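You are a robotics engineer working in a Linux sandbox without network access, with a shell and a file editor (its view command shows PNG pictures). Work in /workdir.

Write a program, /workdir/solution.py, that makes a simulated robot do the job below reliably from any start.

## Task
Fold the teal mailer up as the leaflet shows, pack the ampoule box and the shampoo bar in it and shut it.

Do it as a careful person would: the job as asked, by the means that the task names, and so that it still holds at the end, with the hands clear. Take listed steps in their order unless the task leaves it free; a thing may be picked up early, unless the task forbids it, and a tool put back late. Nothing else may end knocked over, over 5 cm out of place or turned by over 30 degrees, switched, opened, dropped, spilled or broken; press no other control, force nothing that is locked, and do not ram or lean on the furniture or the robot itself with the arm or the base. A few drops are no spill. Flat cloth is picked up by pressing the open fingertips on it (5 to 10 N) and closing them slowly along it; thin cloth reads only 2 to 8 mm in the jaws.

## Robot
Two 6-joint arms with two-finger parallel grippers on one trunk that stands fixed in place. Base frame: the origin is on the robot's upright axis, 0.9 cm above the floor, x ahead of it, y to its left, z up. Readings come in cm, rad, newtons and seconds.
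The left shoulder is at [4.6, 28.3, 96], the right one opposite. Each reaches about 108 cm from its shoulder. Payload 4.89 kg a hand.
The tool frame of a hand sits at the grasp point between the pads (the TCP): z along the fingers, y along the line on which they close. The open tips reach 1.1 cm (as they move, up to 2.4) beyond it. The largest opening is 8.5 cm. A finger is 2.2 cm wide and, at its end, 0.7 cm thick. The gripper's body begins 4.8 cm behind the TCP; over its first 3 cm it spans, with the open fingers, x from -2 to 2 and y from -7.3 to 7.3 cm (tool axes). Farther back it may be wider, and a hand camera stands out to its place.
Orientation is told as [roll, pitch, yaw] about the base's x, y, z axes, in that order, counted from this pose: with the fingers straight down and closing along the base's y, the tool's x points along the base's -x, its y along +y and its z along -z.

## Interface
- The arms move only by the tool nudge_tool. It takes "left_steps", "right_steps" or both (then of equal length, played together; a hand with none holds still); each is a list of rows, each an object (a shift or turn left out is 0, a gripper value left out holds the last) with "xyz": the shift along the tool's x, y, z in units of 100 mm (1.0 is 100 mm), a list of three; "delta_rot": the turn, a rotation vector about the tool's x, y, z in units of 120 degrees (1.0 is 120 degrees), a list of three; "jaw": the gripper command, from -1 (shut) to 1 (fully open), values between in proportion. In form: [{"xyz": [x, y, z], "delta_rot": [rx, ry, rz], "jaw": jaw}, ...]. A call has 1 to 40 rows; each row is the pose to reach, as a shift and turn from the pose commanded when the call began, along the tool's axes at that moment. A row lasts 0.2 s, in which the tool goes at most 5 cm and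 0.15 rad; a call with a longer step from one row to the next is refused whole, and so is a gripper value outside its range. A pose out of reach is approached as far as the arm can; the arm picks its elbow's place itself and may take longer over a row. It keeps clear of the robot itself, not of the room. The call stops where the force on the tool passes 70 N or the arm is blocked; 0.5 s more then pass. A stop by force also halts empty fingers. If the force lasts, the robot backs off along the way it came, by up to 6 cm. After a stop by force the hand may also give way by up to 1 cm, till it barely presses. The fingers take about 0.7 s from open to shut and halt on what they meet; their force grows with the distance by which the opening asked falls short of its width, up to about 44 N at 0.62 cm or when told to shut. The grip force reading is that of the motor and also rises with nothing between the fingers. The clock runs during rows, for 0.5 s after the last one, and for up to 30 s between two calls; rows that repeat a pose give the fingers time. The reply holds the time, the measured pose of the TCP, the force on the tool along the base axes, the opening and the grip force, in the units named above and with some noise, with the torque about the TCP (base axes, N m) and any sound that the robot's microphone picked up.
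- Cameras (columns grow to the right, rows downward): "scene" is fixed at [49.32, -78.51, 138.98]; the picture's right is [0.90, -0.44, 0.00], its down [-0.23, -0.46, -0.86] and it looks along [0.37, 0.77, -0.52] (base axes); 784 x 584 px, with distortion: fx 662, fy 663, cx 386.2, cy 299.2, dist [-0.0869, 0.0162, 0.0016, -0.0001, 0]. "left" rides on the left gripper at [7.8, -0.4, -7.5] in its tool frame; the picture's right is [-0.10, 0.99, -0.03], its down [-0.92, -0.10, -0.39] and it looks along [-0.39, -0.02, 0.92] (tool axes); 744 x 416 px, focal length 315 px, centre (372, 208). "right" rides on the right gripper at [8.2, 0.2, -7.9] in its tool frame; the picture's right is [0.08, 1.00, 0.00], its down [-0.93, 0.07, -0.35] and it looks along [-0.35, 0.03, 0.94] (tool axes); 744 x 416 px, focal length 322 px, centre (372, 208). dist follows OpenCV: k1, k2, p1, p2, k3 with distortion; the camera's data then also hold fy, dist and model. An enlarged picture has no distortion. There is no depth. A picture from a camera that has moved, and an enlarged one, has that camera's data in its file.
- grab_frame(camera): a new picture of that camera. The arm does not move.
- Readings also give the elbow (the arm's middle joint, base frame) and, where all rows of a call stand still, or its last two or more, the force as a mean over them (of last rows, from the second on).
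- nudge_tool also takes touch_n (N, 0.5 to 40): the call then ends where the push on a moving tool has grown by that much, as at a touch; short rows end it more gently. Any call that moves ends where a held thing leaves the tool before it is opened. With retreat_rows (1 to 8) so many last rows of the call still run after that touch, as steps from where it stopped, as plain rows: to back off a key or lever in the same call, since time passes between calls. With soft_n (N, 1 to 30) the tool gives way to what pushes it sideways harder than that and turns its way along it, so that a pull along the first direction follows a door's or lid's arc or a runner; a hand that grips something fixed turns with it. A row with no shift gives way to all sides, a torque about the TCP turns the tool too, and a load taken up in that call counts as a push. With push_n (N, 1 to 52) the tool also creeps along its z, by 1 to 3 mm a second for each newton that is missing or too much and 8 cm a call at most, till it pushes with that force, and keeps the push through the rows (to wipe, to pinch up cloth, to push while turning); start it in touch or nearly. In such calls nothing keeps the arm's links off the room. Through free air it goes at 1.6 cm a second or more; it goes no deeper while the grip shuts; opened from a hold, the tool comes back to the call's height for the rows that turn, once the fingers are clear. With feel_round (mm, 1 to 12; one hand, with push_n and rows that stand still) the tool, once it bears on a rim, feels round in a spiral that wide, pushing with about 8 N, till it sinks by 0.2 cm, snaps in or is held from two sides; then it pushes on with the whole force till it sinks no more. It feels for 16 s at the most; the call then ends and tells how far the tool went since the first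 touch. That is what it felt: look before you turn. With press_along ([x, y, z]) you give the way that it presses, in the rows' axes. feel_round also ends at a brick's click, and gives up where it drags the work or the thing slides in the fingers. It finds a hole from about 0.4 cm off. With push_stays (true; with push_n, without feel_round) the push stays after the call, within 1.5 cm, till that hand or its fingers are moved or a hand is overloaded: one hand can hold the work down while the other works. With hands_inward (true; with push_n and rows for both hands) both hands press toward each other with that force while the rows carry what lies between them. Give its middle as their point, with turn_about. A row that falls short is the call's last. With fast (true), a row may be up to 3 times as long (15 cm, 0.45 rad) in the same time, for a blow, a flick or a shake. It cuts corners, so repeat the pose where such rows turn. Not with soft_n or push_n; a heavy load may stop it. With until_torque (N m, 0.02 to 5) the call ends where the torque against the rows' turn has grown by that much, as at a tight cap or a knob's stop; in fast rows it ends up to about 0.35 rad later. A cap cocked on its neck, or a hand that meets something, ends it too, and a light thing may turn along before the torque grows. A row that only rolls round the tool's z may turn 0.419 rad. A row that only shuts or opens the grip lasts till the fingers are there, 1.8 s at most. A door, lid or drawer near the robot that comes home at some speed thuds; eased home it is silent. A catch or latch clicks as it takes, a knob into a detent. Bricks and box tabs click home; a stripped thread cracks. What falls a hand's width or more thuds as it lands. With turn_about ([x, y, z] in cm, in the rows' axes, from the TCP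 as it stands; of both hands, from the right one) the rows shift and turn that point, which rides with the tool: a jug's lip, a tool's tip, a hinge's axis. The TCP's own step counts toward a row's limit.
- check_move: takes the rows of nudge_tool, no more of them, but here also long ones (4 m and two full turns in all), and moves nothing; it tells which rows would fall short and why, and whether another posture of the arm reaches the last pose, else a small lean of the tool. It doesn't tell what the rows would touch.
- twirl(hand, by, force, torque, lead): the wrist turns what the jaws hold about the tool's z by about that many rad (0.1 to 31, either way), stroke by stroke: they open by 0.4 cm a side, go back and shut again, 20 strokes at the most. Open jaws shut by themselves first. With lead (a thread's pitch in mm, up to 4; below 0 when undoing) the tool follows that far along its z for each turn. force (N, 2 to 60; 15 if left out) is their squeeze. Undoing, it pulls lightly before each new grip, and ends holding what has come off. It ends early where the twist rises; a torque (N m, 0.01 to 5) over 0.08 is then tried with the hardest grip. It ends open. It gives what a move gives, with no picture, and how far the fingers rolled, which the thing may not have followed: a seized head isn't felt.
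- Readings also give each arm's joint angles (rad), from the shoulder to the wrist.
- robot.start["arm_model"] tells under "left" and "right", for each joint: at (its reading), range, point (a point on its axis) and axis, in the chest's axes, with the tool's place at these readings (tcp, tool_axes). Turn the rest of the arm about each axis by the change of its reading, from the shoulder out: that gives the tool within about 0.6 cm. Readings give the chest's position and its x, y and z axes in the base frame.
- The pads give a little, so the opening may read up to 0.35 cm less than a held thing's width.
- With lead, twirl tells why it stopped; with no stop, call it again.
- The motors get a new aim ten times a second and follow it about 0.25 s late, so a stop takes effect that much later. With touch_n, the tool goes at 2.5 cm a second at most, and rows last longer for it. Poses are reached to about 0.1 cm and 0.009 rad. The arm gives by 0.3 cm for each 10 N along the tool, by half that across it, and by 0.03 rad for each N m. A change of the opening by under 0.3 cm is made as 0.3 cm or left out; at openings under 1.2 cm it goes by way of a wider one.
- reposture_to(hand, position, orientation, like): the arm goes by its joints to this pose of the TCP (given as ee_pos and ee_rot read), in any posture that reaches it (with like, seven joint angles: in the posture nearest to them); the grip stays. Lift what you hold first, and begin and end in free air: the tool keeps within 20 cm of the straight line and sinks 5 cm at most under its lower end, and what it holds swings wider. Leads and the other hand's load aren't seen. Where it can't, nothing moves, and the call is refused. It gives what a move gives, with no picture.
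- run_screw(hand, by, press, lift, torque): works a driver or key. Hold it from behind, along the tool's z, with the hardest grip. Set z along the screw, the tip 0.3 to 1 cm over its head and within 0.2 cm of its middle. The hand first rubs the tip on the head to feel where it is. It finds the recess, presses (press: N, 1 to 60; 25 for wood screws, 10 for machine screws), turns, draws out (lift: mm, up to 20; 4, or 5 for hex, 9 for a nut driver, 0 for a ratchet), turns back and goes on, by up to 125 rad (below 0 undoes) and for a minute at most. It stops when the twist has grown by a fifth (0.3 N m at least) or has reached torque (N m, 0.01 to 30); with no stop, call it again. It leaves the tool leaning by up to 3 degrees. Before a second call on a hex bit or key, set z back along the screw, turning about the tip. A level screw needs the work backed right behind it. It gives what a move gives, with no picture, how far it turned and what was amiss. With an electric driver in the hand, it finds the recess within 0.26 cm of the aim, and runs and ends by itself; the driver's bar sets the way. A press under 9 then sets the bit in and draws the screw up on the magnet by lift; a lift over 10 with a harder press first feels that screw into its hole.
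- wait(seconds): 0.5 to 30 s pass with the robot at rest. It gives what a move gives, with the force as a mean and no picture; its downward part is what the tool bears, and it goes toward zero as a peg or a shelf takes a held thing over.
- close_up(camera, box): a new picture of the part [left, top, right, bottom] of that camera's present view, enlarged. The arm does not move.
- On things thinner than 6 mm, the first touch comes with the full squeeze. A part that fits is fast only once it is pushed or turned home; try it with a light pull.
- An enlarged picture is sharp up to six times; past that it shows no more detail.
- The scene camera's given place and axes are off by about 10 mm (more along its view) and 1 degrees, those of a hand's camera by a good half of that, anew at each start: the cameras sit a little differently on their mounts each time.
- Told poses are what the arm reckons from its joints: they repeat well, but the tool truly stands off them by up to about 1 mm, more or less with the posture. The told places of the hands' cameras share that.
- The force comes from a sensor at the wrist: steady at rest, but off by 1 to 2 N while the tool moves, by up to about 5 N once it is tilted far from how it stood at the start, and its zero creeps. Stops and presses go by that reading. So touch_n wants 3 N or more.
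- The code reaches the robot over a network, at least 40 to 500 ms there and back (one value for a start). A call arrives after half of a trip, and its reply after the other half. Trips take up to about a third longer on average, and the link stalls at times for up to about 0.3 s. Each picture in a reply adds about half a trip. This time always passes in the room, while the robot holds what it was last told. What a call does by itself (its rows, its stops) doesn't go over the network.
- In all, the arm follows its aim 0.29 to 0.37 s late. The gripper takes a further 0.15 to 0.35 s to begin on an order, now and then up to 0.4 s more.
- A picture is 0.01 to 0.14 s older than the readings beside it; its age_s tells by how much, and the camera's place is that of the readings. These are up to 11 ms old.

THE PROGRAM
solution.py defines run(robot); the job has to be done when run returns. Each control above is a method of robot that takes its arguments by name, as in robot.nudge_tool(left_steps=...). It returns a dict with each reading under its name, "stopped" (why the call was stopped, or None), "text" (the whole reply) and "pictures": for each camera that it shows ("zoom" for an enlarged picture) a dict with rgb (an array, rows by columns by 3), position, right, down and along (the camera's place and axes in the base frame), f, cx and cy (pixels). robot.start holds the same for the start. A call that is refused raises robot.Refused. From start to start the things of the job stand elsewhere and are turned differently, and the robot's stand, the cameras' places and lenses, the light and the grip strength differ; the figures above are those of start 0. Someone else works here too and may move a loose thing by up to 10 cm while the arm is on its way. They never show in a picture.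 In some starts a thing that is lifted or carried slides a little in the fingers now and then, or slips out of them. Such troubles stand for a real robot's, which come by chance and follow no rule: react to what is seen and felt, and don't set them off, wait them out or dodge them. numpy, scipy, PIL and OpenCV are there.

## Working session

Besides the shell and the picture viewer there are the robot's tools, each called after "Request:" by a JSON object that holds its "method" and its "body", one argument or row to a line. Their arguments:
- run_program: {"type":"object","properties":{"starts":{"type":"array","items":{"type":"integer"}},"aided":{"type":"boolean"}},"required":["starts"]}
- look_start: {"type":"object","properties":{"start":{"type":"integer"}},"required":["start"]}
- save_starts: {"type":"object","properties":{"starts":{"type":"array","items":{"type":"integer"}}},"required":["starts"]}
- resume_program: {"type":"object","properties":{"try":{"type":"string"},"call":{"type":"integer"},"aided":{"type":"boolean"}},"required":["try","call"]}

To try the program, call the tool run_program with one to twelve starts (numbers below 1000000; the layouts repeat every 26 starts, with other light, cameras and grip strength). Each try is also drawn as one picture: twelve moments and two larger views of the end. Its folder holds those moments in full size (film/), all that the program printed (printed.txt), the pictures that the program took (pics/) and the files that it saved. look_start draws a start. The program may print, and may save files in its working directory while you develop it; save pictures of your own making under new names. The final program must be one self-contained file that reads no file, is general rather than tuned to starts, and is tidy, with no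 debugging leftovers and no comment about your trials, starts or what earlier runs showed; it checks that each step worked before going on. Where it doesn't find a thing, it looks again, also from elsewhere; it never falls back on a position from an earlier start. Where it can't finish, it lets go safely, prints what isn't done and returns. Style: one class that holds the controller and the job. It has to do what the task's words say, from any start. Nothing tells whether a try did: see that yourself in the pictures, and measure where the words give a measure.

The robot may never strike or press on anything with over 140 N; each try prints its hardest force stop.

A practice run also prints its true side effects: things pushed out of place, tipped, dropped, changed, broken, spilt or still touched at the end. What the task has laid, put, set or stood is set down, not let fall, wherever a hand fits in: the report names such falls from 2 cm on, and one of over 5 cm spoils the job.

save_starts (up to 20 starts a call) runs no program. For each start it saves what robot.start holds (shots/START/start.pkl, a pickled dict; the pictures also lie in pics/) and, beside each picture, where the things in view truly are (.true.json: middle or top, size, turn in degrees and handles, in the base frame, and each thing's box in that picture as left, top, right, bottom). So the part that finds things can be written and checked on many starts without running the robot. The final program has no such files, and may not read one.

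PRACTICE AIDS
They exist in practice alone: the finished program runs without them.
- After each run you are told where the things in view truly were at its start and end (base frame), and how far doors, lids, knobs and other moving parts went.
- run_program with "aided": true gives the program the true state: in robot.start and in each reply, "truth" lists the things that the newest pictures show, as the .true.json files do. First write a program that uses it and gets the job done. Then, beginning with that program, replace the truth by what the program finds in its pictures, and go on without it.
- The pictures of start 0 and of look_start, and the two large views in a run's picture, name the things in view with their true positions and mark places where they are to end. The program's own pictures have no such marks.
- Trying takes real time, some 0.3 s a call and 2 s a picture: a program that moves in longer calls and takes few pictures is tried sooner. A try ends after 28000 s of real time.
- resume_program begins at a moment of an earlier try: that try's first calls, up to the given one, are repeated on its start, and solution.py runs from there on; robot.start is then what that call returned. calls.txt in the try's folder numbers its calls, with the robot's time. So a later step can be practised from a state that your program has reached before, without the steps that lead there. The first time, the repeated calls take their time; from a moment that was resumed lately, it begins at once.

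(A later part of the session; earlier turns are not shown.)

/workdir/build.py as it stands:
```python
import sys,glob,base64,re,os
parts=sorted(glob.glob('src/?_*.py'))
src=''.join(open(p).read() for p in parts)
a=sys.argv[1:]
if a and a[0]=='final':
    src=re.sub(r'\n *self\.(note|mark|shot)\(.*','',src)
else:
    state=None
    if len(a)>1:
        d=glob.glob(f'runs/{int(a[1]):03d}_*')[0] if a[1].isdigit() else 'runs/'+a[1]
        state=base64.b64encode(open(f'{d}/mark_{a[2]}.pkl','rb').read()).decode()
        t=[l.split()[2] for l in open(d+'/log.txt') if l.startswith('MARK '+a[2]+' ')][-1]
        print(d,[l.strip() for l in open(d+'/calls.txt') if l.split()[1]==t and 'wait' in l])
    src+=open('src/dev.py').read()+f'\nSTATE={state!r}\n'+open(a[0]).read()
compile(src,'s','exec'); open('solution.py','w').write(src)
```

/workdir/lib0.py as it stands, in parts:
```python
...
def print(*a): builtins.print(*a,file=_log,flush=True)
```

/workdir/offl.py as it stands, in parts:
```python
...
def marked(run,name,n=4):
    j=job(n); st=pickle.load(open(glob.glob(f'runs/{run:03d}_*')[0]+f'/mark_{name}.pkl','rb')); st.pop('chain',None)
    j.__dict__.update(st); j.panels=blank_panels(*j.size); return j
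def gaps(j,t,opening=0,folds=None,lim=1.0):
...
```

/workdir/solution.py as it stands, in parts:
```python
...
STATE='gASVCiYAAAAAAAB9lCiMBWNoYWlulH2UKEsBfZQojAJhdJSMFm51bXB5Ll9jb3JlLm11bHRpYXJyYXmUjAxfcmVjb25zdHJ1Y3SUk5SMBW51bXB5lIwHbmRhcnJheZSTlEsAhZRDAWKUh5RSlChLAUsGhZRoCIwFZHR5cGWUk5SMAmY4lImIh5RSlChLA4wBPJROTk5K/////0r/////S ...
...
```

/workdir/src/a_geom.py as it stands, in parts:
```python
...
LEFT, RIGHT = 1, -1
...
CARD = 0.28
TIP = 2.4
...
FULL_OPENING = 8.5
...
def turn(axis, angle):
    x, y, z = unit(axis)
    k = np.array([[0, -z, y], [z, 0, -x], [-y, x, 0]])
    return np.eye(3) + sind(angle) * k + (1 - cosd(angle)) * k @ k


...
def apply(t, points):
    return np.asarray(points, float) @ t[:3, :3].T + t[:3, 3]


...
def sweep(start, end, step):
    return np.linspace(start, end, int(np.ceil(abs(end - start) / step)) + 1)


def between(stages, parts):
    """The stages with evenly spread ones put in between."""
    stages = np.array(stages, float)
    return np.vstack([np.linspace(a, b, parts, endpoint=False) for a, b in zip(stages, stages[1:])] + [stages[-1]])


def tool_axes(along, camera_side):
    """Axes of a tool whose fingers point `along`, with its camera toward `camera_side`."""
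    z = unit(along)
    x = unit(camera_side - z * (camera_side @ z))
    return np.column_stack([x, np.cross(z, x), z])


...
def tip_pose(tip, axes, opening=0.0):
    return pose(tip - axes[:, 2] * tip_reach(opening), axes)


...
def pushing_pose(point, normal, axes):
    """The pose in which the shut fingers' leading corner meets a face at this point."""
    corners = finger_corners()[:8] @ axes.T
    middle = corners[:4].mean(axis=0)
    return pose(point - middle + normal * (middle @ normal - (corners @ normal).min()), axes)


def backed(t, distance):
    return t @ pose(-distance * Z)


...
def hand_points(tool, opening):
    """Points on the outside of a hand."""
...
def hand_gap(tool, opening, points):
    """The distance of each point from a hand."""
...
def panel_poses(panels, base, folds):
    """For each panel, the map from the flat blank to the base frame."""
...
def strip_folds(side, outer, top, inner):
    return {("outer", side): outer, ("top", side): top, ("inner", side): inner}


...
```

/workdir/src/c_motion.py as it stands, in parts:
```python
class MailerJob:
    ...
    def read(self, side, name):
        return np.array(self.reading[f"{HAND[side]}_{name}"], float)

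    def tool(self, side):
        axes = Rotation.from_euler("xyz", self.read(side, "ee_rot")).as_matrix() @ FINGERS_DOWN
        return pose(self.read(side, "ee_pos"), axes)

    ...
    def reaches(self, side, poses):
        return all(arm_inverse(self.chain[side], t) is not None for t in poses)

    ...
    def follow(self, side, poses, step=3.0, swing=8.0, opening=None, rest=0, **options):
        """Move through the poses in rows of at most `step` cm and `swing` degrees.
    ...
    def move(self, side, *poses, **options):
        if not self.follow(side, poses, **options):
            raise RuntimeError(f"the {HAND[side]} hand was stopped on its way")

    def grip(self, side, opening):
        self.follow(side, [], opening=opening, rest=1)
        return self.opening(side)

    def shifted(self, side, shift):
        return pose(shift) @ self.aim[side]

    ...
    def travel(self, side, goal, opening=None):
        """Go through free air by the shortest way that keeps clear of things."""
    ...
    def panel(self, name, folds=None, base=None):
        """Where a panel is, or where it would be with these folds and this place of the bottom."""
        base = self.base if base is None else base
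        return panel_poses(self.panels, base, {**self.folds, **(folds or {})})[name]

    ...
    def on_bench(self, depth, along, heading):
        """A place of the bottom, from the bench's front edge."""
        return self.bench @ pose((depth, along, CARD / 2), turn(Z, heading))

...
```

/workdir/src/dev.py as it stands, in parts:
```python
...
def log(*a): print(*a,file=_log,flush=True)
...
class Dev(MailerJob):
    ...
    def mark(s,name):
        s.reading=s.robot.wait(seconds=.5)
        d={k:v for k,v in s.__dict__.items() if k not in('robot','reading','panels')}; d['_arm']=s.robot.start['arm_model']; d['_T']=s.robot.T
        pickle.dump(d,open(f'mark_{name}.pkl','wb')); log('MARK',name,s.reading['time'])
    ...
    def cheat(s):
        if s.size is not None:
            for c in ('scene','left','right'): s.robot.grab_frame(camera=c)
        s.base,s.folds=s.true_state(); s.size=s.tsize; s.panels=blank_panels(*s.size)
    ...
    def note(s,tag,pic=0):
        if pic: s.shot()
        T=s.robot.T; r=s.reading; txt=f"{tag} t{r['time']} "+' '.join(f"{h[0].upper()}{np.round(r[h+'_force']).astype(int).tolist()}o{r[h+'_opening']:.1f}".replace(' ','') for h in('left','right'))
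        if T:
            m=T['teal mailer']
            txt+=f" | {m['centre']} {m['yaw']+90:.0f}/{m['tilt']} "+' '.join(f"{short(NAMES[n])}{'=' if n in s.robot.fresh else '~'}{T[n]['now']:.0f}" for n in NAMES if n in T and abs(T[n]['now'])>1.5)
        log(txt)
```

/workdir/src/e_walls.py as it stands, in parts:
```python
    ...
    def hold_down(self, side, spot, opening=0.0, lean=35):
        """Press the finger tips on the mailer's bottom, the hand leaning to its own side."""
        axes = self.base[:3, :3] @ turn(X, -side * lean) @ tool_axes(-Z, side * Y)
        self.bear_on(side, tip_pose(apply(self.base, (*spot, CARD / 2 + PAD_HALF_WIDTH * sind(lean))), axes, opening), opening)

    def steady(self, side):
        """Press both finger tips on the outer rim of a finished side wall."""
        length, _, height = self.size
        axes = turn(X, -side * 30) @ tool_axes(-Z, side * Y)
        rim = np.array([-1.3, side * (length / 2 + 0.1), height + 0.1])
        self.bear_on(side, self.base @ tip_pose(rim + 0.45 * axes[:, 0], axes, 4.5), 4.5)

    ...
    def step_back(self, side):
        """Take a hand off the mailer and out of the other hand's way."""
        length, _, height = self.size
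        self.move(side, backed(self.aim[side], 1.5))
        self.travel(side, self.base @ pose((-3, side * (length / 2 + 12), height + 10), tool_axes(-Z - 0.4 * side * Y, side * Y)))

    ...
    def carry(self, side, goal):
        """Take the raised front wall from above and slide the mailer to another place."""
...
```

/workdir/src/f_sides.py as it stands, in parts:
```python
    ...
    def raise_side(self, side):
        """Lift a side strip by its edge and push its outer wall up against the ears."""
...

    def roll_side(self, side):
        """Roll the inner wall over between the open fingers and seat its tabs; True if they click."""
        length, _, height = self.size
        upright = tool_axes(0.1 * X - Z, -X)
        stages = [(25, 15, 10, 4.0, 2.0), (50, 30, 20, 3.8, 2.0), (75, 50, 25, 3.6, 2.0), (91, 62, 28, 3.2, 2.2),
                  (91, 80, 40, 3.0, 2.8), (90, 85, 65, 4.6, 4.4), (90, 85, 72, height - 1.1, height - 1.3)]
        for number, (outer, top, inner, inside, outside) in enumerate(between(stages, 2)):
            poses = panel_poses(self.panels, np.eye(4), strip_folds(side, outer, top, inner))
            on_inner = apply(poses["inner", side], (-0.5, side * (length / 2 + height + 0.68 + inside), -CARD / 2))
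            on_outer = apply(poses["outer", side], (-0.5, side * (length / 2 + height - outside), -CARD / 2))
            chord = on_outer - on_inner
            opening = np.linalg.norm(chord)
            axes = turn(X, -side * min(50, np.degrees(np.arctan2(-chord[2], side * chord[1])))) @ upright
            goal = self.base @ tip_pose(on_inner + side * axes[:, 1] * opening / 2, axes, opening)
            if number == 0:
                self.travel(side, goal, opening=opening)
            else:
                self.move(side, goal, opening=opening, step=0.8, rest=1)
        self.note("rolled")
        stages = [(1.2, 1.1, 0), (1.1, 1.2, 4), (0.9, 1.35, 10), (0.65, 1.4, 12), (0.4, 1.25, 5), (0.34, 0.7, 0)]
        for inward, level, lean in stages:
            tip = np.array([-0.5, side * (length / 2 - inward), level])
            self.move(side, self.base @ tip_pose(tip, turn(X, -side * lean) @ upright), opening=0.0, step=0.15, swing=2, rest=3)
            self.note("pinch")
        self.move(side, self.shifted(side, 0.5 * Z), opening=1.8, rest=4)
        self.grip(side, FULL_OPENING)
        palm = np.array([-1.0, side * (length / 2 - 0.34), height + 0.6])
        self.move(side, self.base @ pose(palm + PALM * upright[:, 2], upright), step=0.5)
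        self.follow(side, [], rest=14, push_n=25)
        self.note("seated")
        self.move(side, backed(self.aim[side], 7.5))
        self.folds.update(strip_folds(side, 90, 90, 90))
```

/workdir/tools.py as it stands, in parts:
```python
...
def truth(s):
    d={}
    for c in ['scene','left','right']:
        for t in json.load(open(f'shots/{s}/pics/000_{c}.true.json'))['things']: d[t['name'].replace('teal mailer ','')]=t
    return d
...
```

View /workdir/runs/036_start4/film.png

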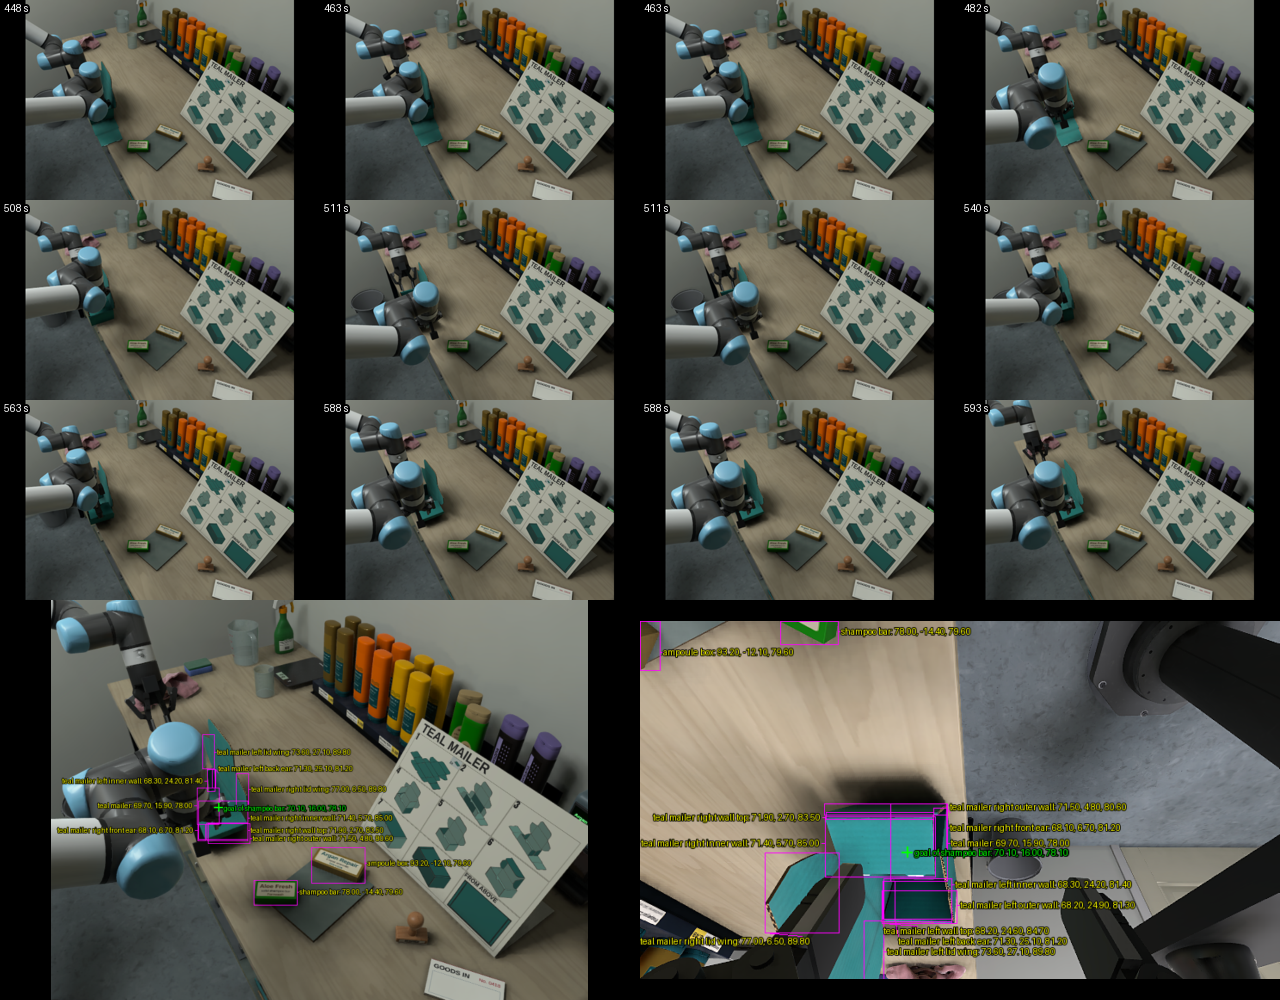

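```bash
cd /workdir && python - <<'E'
s=open('src/f_sides.py').read()
i=s.index('    def roll_side')
s=s[:i]+'''    def roll_side(self, side):
        """Roll the inner wall over the ears, between the open finger tips."""
        length, _, height = self.size
        upright = tool_axes(0.1 * X - Z, -X)
        stages = [(25, 15, 10, 4.0, 2.0), (50, 30, 20, 3.8, 2.0), (75, 50, 25, 3.6, 2.0), (91, 62, 28, 3.2, 2.2),
                  (91, 80, 40, 3.0, 2.8), (90, 85, 65, 4.6, 4.4)]
        for number, (outer, top, inner, inside, outside) in enumerate(between(stages, 2)):
            poses = panel_poses(self.panels, np.eye(4), strip_folds(side, outer, top, inner))
            on_inner = apply(poses["inner", side], (-0.5, side * (length / 2 + height + 0.68 + inside), -CARD / 2))
            on_outer = apply(poses["outer", side], (-0.5, side * (length / 2 + height - outside), -CARD / 2))
            chord = on_outer - on_inner
            opening = np.linalg.norm(chord)
            axes = turn(X, -side * min(50, np.degrees(np.arctan2(-chord[2], side * chord[1])))) @ upright
            goal = self.base @ tip_pose(on_inner + side * axes[:, 1] * opening / 2, axes, opening)
            if number == 0:
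                self.travel(side, goal, opening=opening)
            else:
                self.move(side, goal, opening=opening, step=0.8, rest=1)
        self.note("rolled")

    def seat_side(self, side):
        """Pinch the double wall together and press its rim with the palm; True if the tabs click."""
        length, _, height = self.size
        slanted = tool_axes(0.53 * X - Z, -X)
        for opening, rise, lean in ((3.2, 0, -2), (2.2, 0, 0), (1.3, 0.1, 5), (0, 0.2, 9), (0, 0.3, 12), (0, 0.2, 5), (0, 0, 0)):
            gap = max(self.opening(side) - 0.5, opening, 0.95)
            tip = np.array([2.0, side * (length / 2 + CARD / 2 - gap / 2), height - 4.6 + rise])
            self.move(side, self.base @ tip_pose(tip, turn(X, -side * lean) @ slanted), opening=opening, step=0.5, swing=3, rest=4)
            self.note("pinch")
        self.follow(side, [], rest=16, push_n=48, press_along=(-slanted[2]).tolist())
        clicked = "click" in self.reading["text"]
        self.note("seated %s %s" % (clicked, apply(np.linalg.inv(self.base) @ self.tool(side), TIP * Z).round(2)))
        self.move(side, self.shifted(side, 0.8 * Z), step=0.4, opening=3.0, rest=3)
        self.note("open")
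        self.move(side, backed(self.aim[side], 8))
        self.folds.update(strip_folds(side, 90, 90, 90))
        return clicked
'''
open('src/f_sides.py','w').write(s)
E
cat > x5.py <<'E'
def run(robot):
    j=Dev(robot,STATE); Dev.locate=Dev.cheat; j.tsize[2]=6.7; j.cheat(); L,W,H=j.size; log(j.size)
    j.hold_down(RIGHT,(-.4,-(L/2-3.6)),0,8); j.cheat()
    j.raise_side(LEFT); j.roll_side(LEFT); j.mark('lroll'); j.cheat(); j.seat_side(LEFT); j.cheat(); j.note('left')
    j.step_back(RIGHT); j.steady(LEFT); j.note('steady'); j.cheat()
    j.raise_side(RIGHT); j.roll_side(RIGHT); j.mark('rroll'); j.cheat(); j.seat_side(RIGHT); j.cheat(); j.note('done')
    j.step_back(LEFT); j.step_back(RIGHT)
    j.carry(LEFT,j.on_bench(8,3,0)); j.cheat(); j.note('carried',1); j.step_back(LEFT)
    j.mark('sides')
E
python build.py x5.py 28 square; ./lg 8 028
```

```text
runs/028_start4 ['157 356.4 s wait']
runs/028_start4
at [ 90.   90.   80.    4.6 -11. ] t408.7 L[0,0,0]o0.0 R[-8,-4,35]o0.0 | [67.5, 25.3, 78.0] -9/0 front=86 back=82 Lfe=92 Lbe=92 Lt=10 Li~20 Lw=-17 Rfe=91 Rbe=92
at [ 90.  90.  85.   5. -12.] t411.1 L[0,0,0]o0.0 R[-8,-4,35]o0.0 | [67.5, 25.3, 78.0] -9/0 front=86 back=82 Lfe=92 Lbe=92 Lt=10 Li~20 Lw=-17 Rfe=91 Rbe=92
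at [ 90.   90.   89.    5.3 -12. ] t413.4 L[0,0,0]o0.0 R[-8,-4,35]o0.0 | [67.5, 25.3, 78.0] -9/0 front=86 back=82 Lfe=92 Lbe=92 Lt=10 Li~20 Lw=-17 Rfe=91 Rbe=92
at [ 90.   90.   92.    5.5 -12. ] t415.8 L[-1,0,0]o0.0 R[-8,-4,35]o0.0 | [67.5, 25.3, 78.0] -9/0 front=86 back=82 Lfe=92 Lbe=92 Lt=10 Li~20 Lw=-17 Rfe=91 Rbe=92
at [ 90.   90.   95.    5.6 -12. ] t418.2 L[0,0,0]o0.0 R[-8,-3,35]o0.0 | [67.5, 25.3, 78.0] -9/0 front=86 back=82 Lfe=91 Lbe=92 Lt=10 Li~20 Lw=-17 Rfe=91 Rbe=92
MARK pushed 419.5
back t420.5 L[0,0,-1]o0.0 R[-7,-4,34]o0.0 | [67.5, 25.3, 78.0] -9/0 front=86 back=82 Lfe=91 Lbe=92 Lt=10 Li~20 Lw~-17 Rfe=91 Rbe=92
MARK curl 421.5
```

Request:
{"method": "resume_program", "body": {
  "try": "028_start4",
  "call": 157,
  "aided": true
}}

```text
start 4: the program ran to its end; ended at 575 s after 118 calls; force stops 0; side effects: none; picture: runs/037_start4/film.png
truly, at the start (base frame, cm): teal mailer middle [74.2, 13.7, 78.0], turned -92.0 degrees; ampoule box middle [93.2, -12.1, 79.6], turned -48.0 degrees; teal mailer inside top [74.6, 13.6, 78.1], turned -92.0 degrees; shampoo bar middle [78.0, -14.4, 79.6], turned -22.0 degrees; teal mailer left front ear middle [66.1, 25.2, 78.0], turned to -0.0 degrees (shut 90.0, open 0.0); teal mailer left wall top middle [74.9, 29.8, 78.0], turned to 0.0 degrees (shut 90.0, open 0.0); teal mailer left inner wall middle [75.1, 33.4, 78.0], turned to 0.0 degrees (shut 90.0, open 0.0); teal mailer left outer wall middle [74.7, 26.1, 78.0], turned to -0.0 degrees (shut 90.0, open 0.0); teal mailer front wall middle [65.5, 14.0, 78.0], turned to 0.0 degrees (shut 90.0, open 0.0); teal mailer left back ear middle [83.3, 24.5, 78.0], turned to 0.0 degrees (shut 90.0, open 0.0); teal mailer back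 wall middle [82.9, 13.3, 78.0], turned to -0.0 degrees (shut 90.0, open 0.0); teal mailer left lid wing middle [91.9, 23.3, 78.0], turned to 0.0 degrees (shut 90.0, open 0.0); teal mailer right front ear middle [65.1, 2.8, 78.0], turned to -0.0 degrees (shut 90.0, open 0.0); teal mailer right outer wall middle [73.7, 1.2, 78.0], turned to -0.0 degrees (shut 90.0, open 0.0); teal mailer lid middle [91.5, 12.9, 78.0], turned to -0.0 degrees (shut 90.0, open 0.0); teal mailer right back ear middle [82.3, 2.1, 78.0], turned to 0.0 degrees (shut 90.0, open 0.0)
truly, at the end (base frame, cm): teal mailer middle [69.8, 16.0, 78.0], turned -81.0 degrees; ampoule box middle [93.2, -12.1, 79.6], turned -48.0 degrees; teal mailer inside top [70.2, 16.0, 78.1], turned -81.0 degrees; shampoo bar middle [78.0, -14.4, 79.6], turned -22.0 degrees; teal mailer left lid wing middle [73.6, 27.2, 89.9], turned to -0.8 degrees (shut 90.0, open 0.0); teal mailer left wall top middle [68.4, 24.7, 84.6], turned to 93.4 degrees (shut 90.0, open 0.0); teal mailer right wall top middle [71.3, 7.2, 84.6], turned to 93.2 degrees (shut 90.0, open 0.0); teal mailer left outer wall middle [68.3, 25.0, 81.3], turned to 89.6 degrees (shut 90.0, open 0.0); teal mailer right lid wing middle [76.9, 6.5, 89.9], turned to 1.3 degrees (shut 90.0, open 0.0); teal mailer left front ear middle [65.4, 24.2, 81.2], turned to 89.5 degrees (shut 90.0, open 0.0); teal mailer left inner wall middle [68.4, 24.3, 81.3], turned to 86.0 degrees (shut 90.0, open 0.0); teal mailer right front ear middle [68.3, 6.8, 81.2], turned to 89.5 degrees (shut 90.0, open 0.0); teal mailer left back ear middle [71.4, 25.2, 81.2], turned to 89.5 degrees (shut 90.0, open 0.0); teal mailer right outer wall middle [71.3, 6.9, 81.3],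 turned to 89.6 degrees (shut 90.0, open 0.0); teal mailer right inner wall middle [71.2, 7.6, 81.3], turned to 86.2 degrees (shut 90.0, open 0.0); teal mailer right back ear middle [74.3, 7.8, 81.2], turned to 89.5 degrees (shut 90.0, open 0.0)
truly, parts that move: teal mailer left front ear turns from 90 (shut) to 0 (open) degrees: -0 at the start, -21.6 to 158.2 on the way, 89.5 at the end; teal mailer left wall top turns from 90 (shut) to 0 (open) degrees: 0 at the start, 0 to 97.4 on the way, 93.4 at the end; teal mailer left inner wall turns from 90 (shut) to 0 (open) degrees: 0 at the start, 0 to 109.6 on the way, 86 at the end; teal mailer left outer wall turns from 90 (shut) to 0 (open) degrees: -0 at the start, -0.1 to 90.6 on the way, 89.6 at the end; teal mailer front wall turns from 90 (shut) to 0 (open) degrees: 0 at the start, 0 to 144.2 on the way, 89.6 at the end; teal mailer left back ear turns from 90 (shut) to 0 (open) degrees: 0 at the start, -14.7 to 157.1 on the way, 89.5 at the end; teal mailer back wall turns from 90 (shut) to 0 (open) degrees: -0 at the start, -0.2 to 142.8 on the way, 89.4 at the end; teal mailer left lid wing turns from 90 (shut) to 0 (open) degrees: 0 at the start, -0.8 to 0 on the way, -0.8 at the end
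```

```bash
cd /workdir && ./lg | sed 's/ front.[0-9]* back.[0-9]*//; s/ [LR][fb]e.[0-9]*//g'
```

```text
runs/037_start4
[18.2 10.8  6.7]
down -0.12 t378.7 L[0,0,1]o0.0 R[-8,-4,35]o0.0 | [66.1, 15.1, 78.0] 5/0
edge 0.08 t383.0 L[0,3,-1]o0.0 R[-8,-4,35]o0.0 | [66.1, 15.1, 78.0] 5/0
pre t385.7 L[0,12,0]o0.0 R[-8,-4,36]o0.0 | [66.1, 15.1, 78.0] 5/0
lifted t390.7 L[-1,2,0]o0.0 R[-7,-4,35]o0.0 | [66.1, 15.1, 78.0] 5/0 Lt=38 Li=17
raised t397.9 L[1,0,0]o0.0 R[-7,-3,35]o0.0 | [66.1, 15.1, 78.0] 5/0 Lo=83 Lt=46 Li=13
  NOTE 420.1 ['stopped in row 2 (left hand): the held thing left the tool; the commanded pose is now the measured one']
  NOTE 424.2 ['stopped in row 3 (left hand): the held thing left the tool; the commanded pose is now the measured one']
rolled t425.2 L[0,1,1]o3.4 R[-5,-2,35]o0.0 | [66.1, 15.2, 78.0] 5/0 Lo=90 Lt=94 Li=53
MARK lroll 426.3
  NOTE 428.6 ['stopped in row 5 (left hand): the held thing left the tool; the commanded pose is now the measured one']
pinch t431.2 L[-4,4,4]o3.2 R[-4,-2,34]o0.0 | [66.2, 15.2, 78.0] 5/0 Lo=90 Lt=97 Li=58
pinch t433.0 L[-6,5,6]o2.6 R[-3,-2,34]o0.0 | [66.2, 15.2, 78.0] 5/0 Lo=90 Lt=96 Li=64
pinch t434.9 L[-6,4,5]o2.0 R[-3,-2,34]o0.0 | [66.2, 15.2, 78.0] 5/0 Lo=89 Lt=83 Li=85
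pinch t436.9 L[-3,3,4]o1.6 R[-4,-2,34]o0.0 | [66.3, 15.2, 78.0] 5/0 Lo=89 Lt=74 Li=98
pinch t438.9 L[-1,-7,0]o1.7 R[-4,-2,34]o0.0 | [66.3, 15.2, 78.0] 5/0 Lo=89 Lt=71 Li=102
pinch t441.1 L[-4,0,2]o1.4 R[-3,-2,34]o0.0 | [66.3, 15.2, 78.0] 5/0 Lo=90 Lt=71 Li=103
pinch t443.0 L[-4,3,6]o1.0 R[-3,-2,34]o0.0 | [66.3, 15.2, 78.0] 5/0 Lo=90 Lt=70 Li=110
  NOTE 447.0 ['heard: click, click']
seated True [2.07 8.76 0.86] t447.0 L[-5,4,46]o1.0 R[-3,-1,34]o0.0 | [66.3, 15.2, 78.0] 5/0 Lo=90 Lt=94 Li=87
open t448.8 L[-6,2,29]o3.0 R[-4,-2,35]o0.0 | [66.3, 15.2, 78.0] 5/0 Lo=90 Lt=94 Li=86
left t450.1 L[0,1,1]o3.0 R[-4,-2,34]o0.0 | [66.2, 15.2, 78.0] 5/0 Lo=90 Lt=93 Li=86
steady t467.8 L[-2,1,34]o4.7 R[0,0,0]o0.0 | [66.2, 15.0, 78.0] 5/0 Lo=90 Lt=93 Li=86
down -0.06 t474.8 L[-2,1,34]o4.7 R[1,1,2]o0.0 | [66.2, 15.0, 78.0] 5/0 Lo=90 Lt=93 Li=86
edge 0.11 t479.0 L[-2,1,34]o4.7 R[0,0,0]o0.0 | [66.2, 15.0, 78.0] 5/0 Lo=90 Lt=93 Li=86
pre t481.5 L[-2,1,34]o4.7 R[2,-11,0]o0.0 | [66.2, 15.0, 78.0] 5/0 Lo=90 Lt=93 Li=86
lifted t486.5 L[-1,1,34]o4.7 R[0,-3,2]o0.0 | [66.2, 15.0, 78.0] 5/0 Lo=90 Lt=93 Li=86 Rt=18 Ri=39
raised t493.7 L[-2,2,34]o4.7 R[0,0,2]o0.0 | [66.2, 15.0, 78.0] 5/0 Lo=90 Lt=93 Li=86 Ro=79 Rt=17 Ri=52
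  NOTE 518.3 ['stopped in row 3 (right hand): the held thing left the tool; the commanded pose is now the measured one']
rolled t520.7 L[-1,1,34]o4.7 R[1,-2,4]o3.2 | [66.2, 15.0, 78.0] 5/0 Lo=90 Lt=93 Li=86 Ro=90 Rt=21 Ri=127
MARK rroll 521.7
pinch t525.5 L[0,2,33]o4.7 R[-2,-4,3]o3.2 | [66.4, 15.1, 78.0] 6/0 Lo=90 Lt=93 Li=86 Ro=90 Rt=19 Ri=136
pinch t527.3 L[0,2,33]o4.7 R[0,-4,4]o2.5 | [66.4, 15.1, 78.0] 6/0 Lo=90 Lt=93 Li=86 Ro=90 Rt=27 Ri=134
pinch t530.3 L[0,2,33]o4.7 R[-1,-5,4]o1.6 | [66.4, 15.1, 78.0] 6/0 Lo=90 Lt=93 Li=86 Ro=90 Rt=45 Ri=126
pinch t532.9 L[0,1,34]o4.7 R[1,7,3]o1.4 | [66.4, 15.1, 78.0] 6/0 Lo=90 Lt=93 Li=86 Ro=90 Rt=49 Ri=125
pinch t534.9 L[0,1,34]o4.7 R[0,10,0]o1.6 | [66.4, 15.1, 78.0] 6/0 Lo=90 Lt=93 Li=86 Ro=90 Rt=46 Ri=126
pinch t537.1 L[0,1,34]o4.7 R[0,3,3]o1.2 | [66.4, 15.1, 78.0] 6/0 Lo=90 Lt=93 Li=86 Ro=90 Rt=55 Ri=122
pinch t539.0 L[0,1,33]o4.7 R[-2,0,6]o0.9 | [66.4, 15.1, 78.0] 6/0 Lo=90 Lt=93 Li=86 Ro=90 Rt=59 Ri=120
  NOTE 543.0 ['heard: click, click']
seated True [ 2.14 -8.77  1.04] t543.0 L[-1,2,34]o4.8 R[-3,-5,47]o1.0 | [66.4, 15.1, 78.0] 6/0 Lo=90 Lt=93 Li=86 Ro=90 Rt=83 Ri=98
open t544.8 L[-1,2,35]o4.8 R[-4,0,30]o3.0 | [66.4, 15.1, 78.0] 6/0 Lo=90 Lt=93 Li=86 Ro=90 Rt=94 Ri=86
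done t546.1 L[-2,2,34]o4.8 R[1,0,0]o3.0 | [66.2, 15.0, 78.0] 5/0 Lo=90 Lt=93 Li=86 Ro=90 Rt=93 Ri=86
  NOTE 547.8 ['stopped in row 1 (left hand): the held thing left the tool; the commanded pose is now the measured one']
carried t570.2 L[0,0,0]o3.0 R[0,1,0]o3.0 | [69.8, 16.0, 78.0] 9/0 Lo=90 Lt=93 Li=86 Ro~90 Rt=93 Ri~86
MARK sides 575.3
```

```bash
cd /workdir && cat offl.py
python - <<'E'
from tools import *
for t in truth(4):
    if 'inside' in t['name'] or 'ampoule' in t['name'] or t['name'].endswith('lid') or 'flap' in t['name']: print(t)
E
cat > src/g_lid.py <<'E'

    # ------------------------------------------------------------ the lid

    def wing_push_pose(self, side, fold, gap=0.0):
        length, width, height = self.size
        place = self.panel(("wing", side), {("wing", side): fold}, np.eye(4))
        point = apply(place, (width / 2 + height + 0.57 * width, side * (length / 2 + height - 3.4), -CARD / 2 - gap))
        swing = turn(Z, side * np.interp(fold, (0, 60, 165), (-20, 10, 60)))
        return self.base @ pushing_pose(point, -place[:3, 2], swing @ tool_axes(-Z - side * Y, -X))

    def fold_wing(self, side):
        """Push a wing almost flat on the lid, so that it springs back to a right angle."""
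        start = self.folds["wing", side]
        self.travel(side, backed(self.wing_push_pose(side, start, 1.5), 4), opening=0.0)
        self.move(side, self.wing_push_pose(side, start, 1.5))
        for a,b in ((start,40),(40,90),(90,130),(130,168)):
            self.move(side, *[self.wing_push_pose(side, fold) for fold in sweep(a, b, 8)], step=1.5)
            self.note("wing %d" % b)
        self.reading = self.robot.wait(seconds=5)
        self.note("waited", 1)
        self.move(side, *[self.wing_push_pose(side, fold) for fold in sweep(168, 75, 15)])
        self.move(side, backed(self.aim[side], 3))
        self.folds["wing", side] = 92

    def crease_flap(self, side):
        """Take the flap from above and bend it forward while the lid leans back, out of the packing's way."""
        _, width, height = self.size
        hold = tip_pose(np.array([1.5 * width + 2 * height - 1.0 - 3.2, side * 1.5, 0]), tool_axes(-X, side * Y))
        self.travel(side, backed(self.panel("flap") @ hold, 6), opening=4.0)
        self.move(side, self.panel("flap") @ hold, step=2.0)
        if not 0.1 < self.grip(side, 0.0) < 0.7:
            raise RuntimeError("the flap isn't between the fingers")
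        stages = [(self.folds["lid"], self.folds["flap"]), (-25, 55), (-50, 110), (-23, 60)]
        for stage in zip(stages, stages[1:]):
            self.move(side, *[self.panel("flap", {"lid": lid, "flap": flap}) @ hold for lid, flap in between(stage, 8)], step=1.5, swing=5)
            self.note("flap %s" % (stage[1],))
            if stage[1][0] == -50:
                self.reading = self.robot.wait(seconds=5)
        self.grip(side, 3.0)
        self.move(side, backed(self.aim[side], 6))
        self.folds.update(lid=-23, flap=60)
E
```

```text
import numpy as np, pickle, glob
src=''.join(open(p).read() for p in sorted(glob.glob('src/?_*.py')))
src=src.replace("    return joints if inside.all() else None","    global LASTQ; LASTQ=joints\n    return joints if inside.all() else None")
exec(src)
import tools
class FR:
    def __init__(s,n): s.start=tools.start(n)
def job(n):
    j=MailerJob(FR(n)); T=tools.truth(n); m=T['teal mailer']
    j.size=np.array([m['size'][0],m['size'][1],m['size'][1]*.62]); j.panels=blank_panels(*j.size)
    j.base=pose(m['centre'],turn(Z,m['yaw']+90)); return j
def marked(run,name,n=4):
    j=job(n); st=pickle.load(open(glob.glob(f'runs/{run:03d}_*')[0]+f'/mark_{name}.pkl','rb')); st.pop('chain',None)
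    j.__dict__.update(st); j.panels=blank_panels(*j.size); return j
def gaps(j,t,opening=0,folds=None,lim=1.0):
    po=panel_poses(j.panels,j.base,{**j.folds,**(folds or {})}); o={}
    for n,p in j.panels.items():
        g=hand_gap(t,opening,apply(po[n],panel_points(p[3],.3))).min()-CARD/2
        if g<lim: o[n]=round(g,1)
    g=np.mgrid[-25:25:.7,-25:25:.7].reshape(2,-1).T+t[:2,3]; g=np.c_[g,np.full(len(g),j.base[2,3]-CARD/2)]
    g=hand_gap(t,opening,g).min()
    if g<lim: o['table']=round(g,1)
    return {k:float(v) for k,v in o.items()}Traceback (most recent call last):
  File "<stdin>", line 3, in <module>
TypeError: string indices must be integers, not 'str'
```

```bash
cd /workdir && python - <<'E'
from offl import *
for n,t in tools.truth(4).items():
    if 'inside' in n or 'ampoule' in n or n.endswith('lid') or 'flap' in n: print(t)
j=marked(37,'sides'); j.folds.update({**strip_folds(1,90,90,90),**strip_folds(-1,90,90,90)}); L,W,H=j.size
for s in (1,-1):
    axes = turn(X, s * 30) @ tool_axes(-Z, -s * Y); rim = np.array([-1.3, -s * (L / 2 + 0.1), H + 0.1]); h=j.base @ tip_pose(rim + 0.45 * axes[:, 0], axes, 4.5)
    print('holder',gaps(j,h,4.5),gaps(j,h,4.5,{('wing',-s):88}))
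    for a in (0,30,60,90,120,150,168):
        t=j.wing_push_pose(s,a); print(s,a,j.reaches(s,[t]),gaps(j,t,0,{('wing',s):a},1.5),round(hand_gap(t,0,hand_points(h,4.5)).min(),1))
    hold = tip_pose(np.array([1.5 * W + 2 * H - 1.0 - 3.2, s * 1.5, 0]), tool_axes(-X, s * Y))
    for l,f in ((0,0),(-25,55),(-50,110)):
        F={'lid':l,'flap':f,('wing',1):92,('wing',-1):92}; t=j.panel('flap',F)@hold
        print(l,f,j.reaches(s,[t]),gaps(j,t,0.3,F,1.5),round(hand_gap(t,0,hand_points(h,4.5)).min(),1))
E
```

```text
{'name': 'ampoule box', 'centre': [93.2, -12.1, 79.6], 'size': [11.3, 4.3, 2.0], 'yaw': -48.0, 'tilt': 0, 'foot_top_z': [78.6, 80.6], 'box': [393, 359, 459, 408]}
{'name': 'teal mailer inside', 'top': [74.6, 13.6, 78.1], 'size': [13.8, 8.1], 'yaw': -92.0}
{'name': 'teal mailer lid', 'centre': [91.5, 12.9, 78.0], 'moves': 'turns', 'axis': [-0.04, -1.0, 0.0], 'pivot': [86.3, 13.1, 78.0], 'now': -0.0, 'shut_open': [90.0, 0.0], 'box': [574, 358, 616, 394]}
holder {('front ear', -1): 0.5, ('outer', -1): -0.0, ('top', -1): -0.0, ('inner', -1): 0.3, ('wing', -1): 0.0} {('front ear', -1): 0.5, ('outer', -1): -0.0, ('top', -1): -0.0, ('inner', -1): 0.3}
1 0 True {('wing', 1): 0.1} 22.2
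1 30 True {('wing', 1): 0.1} 21.8
1 60 True {('wing', 1): 0.3} 20.3
1 90 True {('wing', 1): 0.4} 18.0
1 120 True {('wing', 1): 0.3} 15.4
1 150 True {('wing', 1): 0.2} 12.9
1 168 True {'lid': 1.2, ('wing', 1): 0.2} 10.4
0 0 True {'flap': 0.0} 11.8
-25 55 True {'flap': 0.0} 10.4
-50 110 True {'flap': 0.0} 6.4
holder {('front ear', 1): 0.5, ('outer', 1): -0.0, ('top', 1): -0.0, ('inner', 1): 0.3, ('wing', 1): 0.2} {('front ear', 1): 0.5, ('outer', 1): -0.0, ('top', 1): -0.0, ('inner', 1): 0.3}
-1 0 True {('wing', -1): 0.1} 22.2
-1 30 True {('wing', -1): 0.1} 21.8
-1 60 True {('wing', -1): 0.3} 20.3
-1 90 True {('wing', -1): 0.4} 18.0
-1 120 True {('wing', -1): 0.3} 15.4
-1 150 True {('wing', -1): 0.2} 12.9
-1 168 True {'lid': 1.2, ('wing', -1): 0.2} 10.4
0 0 False {'flap': 0.0} 11.8
-25 55 True {'flap': 0.0} 10.4
-50 110 True {'flap': 0.0} 6.4
```

```bash
cd /workdir && python - <<'E'
s=open('src/e_walls.py').read()
s=s.replace("rim = np.array([-1.3, side","rim = np.array([-1.9, side").replace("axes, 4.5), 4.5)","axes, 4.0), 4.0)")
open('src/e_walls.py','w').write(s)
E
cat >> src/g_lid.py <<'E'

    def wedge_pose(self, side, lid, flap, on_lid, on_flap):
        """The pose and opening that put one finger tip on the lid and the other on the flap."""
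        _, width, height = self.size
        poses, crease = panel_poses(self.panels, np.eye(4), {"lid": lid, "flap": flap}), 1.5 * width + height - 0.35
        back = apply(poses["lid"], (crease - on_lid, side * 2.5, -CARD / 2))
        front = apply(poses["flap"], (crease + on_flap, side * 2.5, -CARD / 2))
        opening = np.linalg.norm(back - front)
        return self.base @ tip_pose((back + front) / 2, tool_axes(np.cross(Y, back - front), side * Y), opening), opening

    def tuck_flap(self, side):
        stages = [(-30, 65, 4.5, 4.5), (-10, 90, 4.5, 4.5), (20, 112, 4.5, 4.0), (50, 120, 4.2, 3.4), (60, 116, 4.2, 3.2), (66, 105, 4.2, 3.0)]
        for number, stage in enumerate(between(stages, 3)):
            goal, opening = self.wedge_pose(side, *stage)
            if number == 0:
                self.travel(side, backed(goal, 5), opening=opening)
            self.move(side, goal, opening=opening, step=1.0, swing=4, rest=1)
            self.note("wedge %s" % stage.round(), number % 3 == 0)
E
cat > x6.py <<'E'
def run(robot):
    j=Dev(robot,STATE); Dev.locate=Dev.cheat; j.cheat(); L,W,H=j.size; log(j.size); j.folds.setdefault('lid',0); j.folds.setdefault('flap',0)
    j.steady(LEFT); j.fold_wing(RIGHT); j.cheat(); j.note('rwing'); j.step_back(LEFT)
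    j.steady(RIGHT); j.fold_wing(LEFT); j.cheat(); j.note('lwing'); j.mark('wings'); j.folds.setdefault('lid',0); j.folds.setdefault('flap',0)
    j.crease_flap(LEFT); j.cheat(); j.note('flap',1); j.mark('flap')
    j.tuck_flap(LEFT); j.cheat(); j.note('tucked'); j.mark('tucked')
E
python - <<'E'
from offl import *
j=marked(37,'sides'); j.folds.update({**strip_folds(1,90,90,90),**strip_folds(-1,90,90,90),('wing',1):92,('wing',-1):92}); L,W,H=j.size
s=1
axes = turn(X, s * 30) @ tool_axes(-Z, -s * Y); rim = np.array([-1.9, -s * (L / 2 + 0.1), H + 0.1]); h=j.base @ tip_pose(rim + 0.45 * axes[:, 0], axes, 4.)
for st in [(-30, 65, 4.5, 4.5), (-10, 90, 4.5, 4.5), (20, 112, 4.5, 4.0), (50, 120, 4.2, 3.4), (60, 116, 4.2, 3.2), (66, 105, 4.2, 3.0)]:
    t,o=j.wedge_pose(s,*st); print(st,round(o,1),j.reaches(s,[t]),(j.base[:3,:3].T@t[:3,2]).round(2),gaps(j,t,o,{'lid':st[0],'flap':st[1]},1.5),round(hand_gap(t,o,hand_points(h,4.)).min(),1))
E
python build.py x6.py 37 sides
```

```text
(-30, 65, 4.5, 4.5) 7.7 False [-0.04  0.    1.  ] {} 21.5
(-10, 90, 4.5, 4.5) 6.6 False [-0.57  0.    0.82] {'table': -0.6} 21.5
(20, 112, 4.5, 4.0) 5.0 False [-0.95  0.    0.32] {'table': -3.5} 20.4
(50, 120, 4.2, 3.4) 4.1 False [-0.98  0.   -0.18] {} 17.4
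(60, 116, 4.2, 3.2) 4.2 False [-0.96  0.   -0.28] {} 16.4
(66, 105, 4.2, 3.0) 4.7 False [-0.96  0.   -0.29] {} 15.9
runs/037_start4 ['275 575.3 s wait']
```

```bash
cd /workdir && sed -i 's/panel_poses(self.panels, np.eye(4), {"lid": lid, "flap": flap})/panel_poses(self.panels, np.eye(4), {**self.folds, "lid": lid, "flap": flap})/' src/g_lid.py && python - <<'E'
from offl import *
j=marked(37,'sides'); j.folds.update({**strip_folds(1,90,90,90),**strip_folds(-1,90,90,90),('wing',1):92,('wing',-1):92}); L,W,H=j.size
s=1
axes = turn(X, s * 30) @ tool_axes(-Z, -s * Y); rim = np.array([-1.9, -s * (L / 2 + 0.1), H + 0.1]); h=j.base @ tip_pose(rim + 0.45 * axes[:, 0], axes, 4.)
for st in [(-30, 65, 4.5, 4.5), (-10, 90, 4.5, 4.5), (20, 112, 4.5, 4.0), (50, 120, 4.2, 3.4), (60, 116, 4.2, 3.2), (66, 105, 4.2, 3.0)]:
    t,o=j.wedge_pose(s,*st); print(st,round(o,1),j.reaches(s,[t]),(j.base[:3,:3].T@t[:3,2]).round(2),gaps(j,t,o,{'lid':st[0],'flap':st[1]},1.5),round(hand_gap(t,o,hand_points(h,4.)).min(),1))
E
python build.py x6.py 37 sides
```

```text
(-30, 65, 4.5, 4.5) 7.7 False [-1.    0.   -0.03] {'lid': 0.1, 'flap': 0.1} 13.2
(-10, 90, 4.5, 4.5) 6.6 False [-0.83 -0.   -0.56] {'lid': 0.1, 'flap': 0.1} 12.3
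(20, 112, 4.5, 4.0) 5.0 True [-0.33 -0.   -0.94] {'lid': 0.1, 'flap': 0.1} 9.8
(50, 120, 4.2, 3.4) 4.1 True [ 0.17 -0.   -0.99] {'lid': 0.1, 'flap': 0.1} 7.8
(60, 116, 4.2, 3.2) 4.2 True [ 0.27 -0.   -0.96] {'lid': 0.1, 'flap': 0.1} 7.7
(66, 105, 4.2, 3.0) 4.7 True [ 0.28  0.   -0.96] {'front': 1.2, 'lid': 0.1, 'flap': 0.1} 7.7
runs/037_start4 ['275 575.3 s wait']
```

```bash
cd /workdir && python - <<'E'
s=open('src/g_lid.py').read()
s=s[:s.index('    def wedge_pose')]+'''    def wedge_pose(self, side, lid, flap, on_lid, tilt):
        """The pose and opening that put one finger tip on the lid and the other on the flap."""
        _, width, height = self.size
        poses = panel_poses(self.panels, np.eye(4), {**self.folds, "lid": lid, "flap": flap})
        crease = np.array([1.5 * width + height - 0.35, side * 2.5, -CARD / 2])
        back, normal = apply(poses["lid"], crease - on_lid * X), poses["flap"][:3, 2]
        across = turn(Y, -tilt) @ -X
        depth, rate = (back - apply(poses["flap"], crease)) @ normal, -across @ normal
        opening = depth / max(rate, depth / FULL_OPENING)
        return self.base @ tip_pose(back + across * opening / 2, tool_axes(np.cross(across, Y), side * Y), opening), opening

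    def tuck_flap(self, side):
        stages = [(-42, 60, 1.2, -12), (0, 60, 1.5, -12), (44, 45, 1.5, -12), (45, 52, 1.8, -12), (45, 80, 2.8, -5), (46, 105, 3.8, 2),
                  (48, 120, 4.2, 8), (60, 116, 4.2, 15), (66, 105, 4.2, 16)]
        for number, stage in enumerate(between(stages, 2)):
            goal, opening = self.wedge_pose(side, *stage)
            if number == 0:
                self.travel(side, backed(goal, 3), opening=opening)
            self.move(side, goal, opening=opening, step=1.0, swing=4, rest=1)
            self.note("wedge %s" % stage.round(), number % 2 == 0)
'''
s=s.replace("(-25, 55), (-50, 110), (-23, 60)]","(-30, 62), (-60, 125), (-31, 72)]").replace("== -50","== -60").replace("lid=-23, flap=60","lid=-31, flap=72")
open('src/g_lid.py','w').write(s)
E
python - <<'E'
from offl import *
j=marked(37,'sides'); j.folds.update({**strip_folds(1,90,90,90),**strip_folds(-1,90,90,90),('wing',1):92,('wing',-1):92}); L,W,H=j.size
s=1
axes = turn(X, s * 30) @ tool_axes(-Z, -s * Y); rim = np.array([-1.9, -s * (L / 2 + 0.1), H + 0.1]); h=j.base @ tip_pose(rim + 0.45 * axes[:, 0], axes, 4.)
for st in between([(-42, 60, 1.2, -12), (0, 60, 1.5, -12), (44, 45, 1.5, -12), (45, 52, 1.8, -12), (45, 80, 2.8, -5), (46, 105, 3.8, 2),(48, 120, 4.2, 8), (60, 116, 4.2, 15), (66, 105, 4.2, 16)],2):
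    t,o=j.wedge_pose(s,*st); print(st,round(o,1),j.reaches(s,[t]),(j.base[:3,:3].T@t[:3,2]).round(2),gaps(j,t,o,{'lid':max(st[0],-31),'flap':max(72,st[1])},1.5),round(hand_gap(t,o,hand_points(h,4.)).min(),1))
E
python build.py x6.py 37 sides
```

```text
[-42.   60.    1.2 -12. ] 8.5 True [-0.21  0.   -0.98] {'lid': 1.2, 'flap': 0.2} 11.5
[-21.    60.     1.35 -12.  ] 8.5 True [-0.21  0.   -0.98] {'lid': -0.2, 'flap': -0.2} 11.1
[  0.   60.    1.5 -12. ] 8.5 True [-0.21  0.   -0.98] {'lid': 0.2, 'flap': 0.3} 10.6
[ 22.   52.5   1.5 -12. ] 8.5 True [-0.21  0.   -0.98] {'lid': 0.2, 'flap': 0.8} 9.7
[ 44.   45.    1.5 -12. ] 6.1 True [-0.21  0.   -0.98] {'lid': 0.1, 'flap': 1.2} 9.0
[ 44.5   48.5    1.65 -12.  ] 5.2 True [-0.21  0.   -0.98] {'lid': 0.2, 'flap': 1.3} 9.0
[ 45.   52.    1.8 -12. ] 4.7 True [-0.21  0.   -0.98] {'lid': 0.2, 'flap': 1.2} 8.9
[45.  66.   2.3 -8.5] 4.5 True [-0.15  0.   -0.99] {'lid': 0.5, 'flap': 0.4} 8.8
[45.  80.   2.8 -5. ] 4.5 True [-0.09  0.   -1.  ] {'lid': 0.4, 'flap': 0.1} 8.6
[45.5 92.5  3.3 -1.5] 4.6 True [-0.03  0.   -1.  ] {'lid': 0.2, 'flap': 0.1} 8.3
[ 46.  105.    3.8   2. ] 4.5 True [ 0.03  0.   -1.  ] {'lid': 0.2, 'flap': 0.1} 8.1
[ 47.  112.5   4.    5. ] 4.3 True [ 0.09 -0.   -1.  ] {'lid': 0.1, 'flap': 0.1} 7.9
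[ 48.  120.    4.2   8. ] 4.1 True [ 0.14 -0.   -0.99] {'lid': 0.1, 'flap': 0.1} 7.8
[ 54.  118.    4.2  11.5] 4.2 True [ 0.2   0.   -0.98] {'lid': 0.1, 'flap': 0.1} 7.7
[ 60.  116.    4.2  15. ] 4.2 True [ 0.26  0.   -0.97] {'lid': 0.1, 'flap': 0.1} 7.7
[ 63.  110.5   4.2  15.5] 4.5 True [ 0.27 -0.   -0.96] {'lid': 0.1, 'flap': 0.1} 7.7
[ 66.  105.    4.2  16. ] 4.7 True [ 0.28  0.   -0.96] {'front': 1.2, 'lid': 0.1, 'flap': 0.1} 7.7
runs/037_start4 ['275 575.3 s wait']
```

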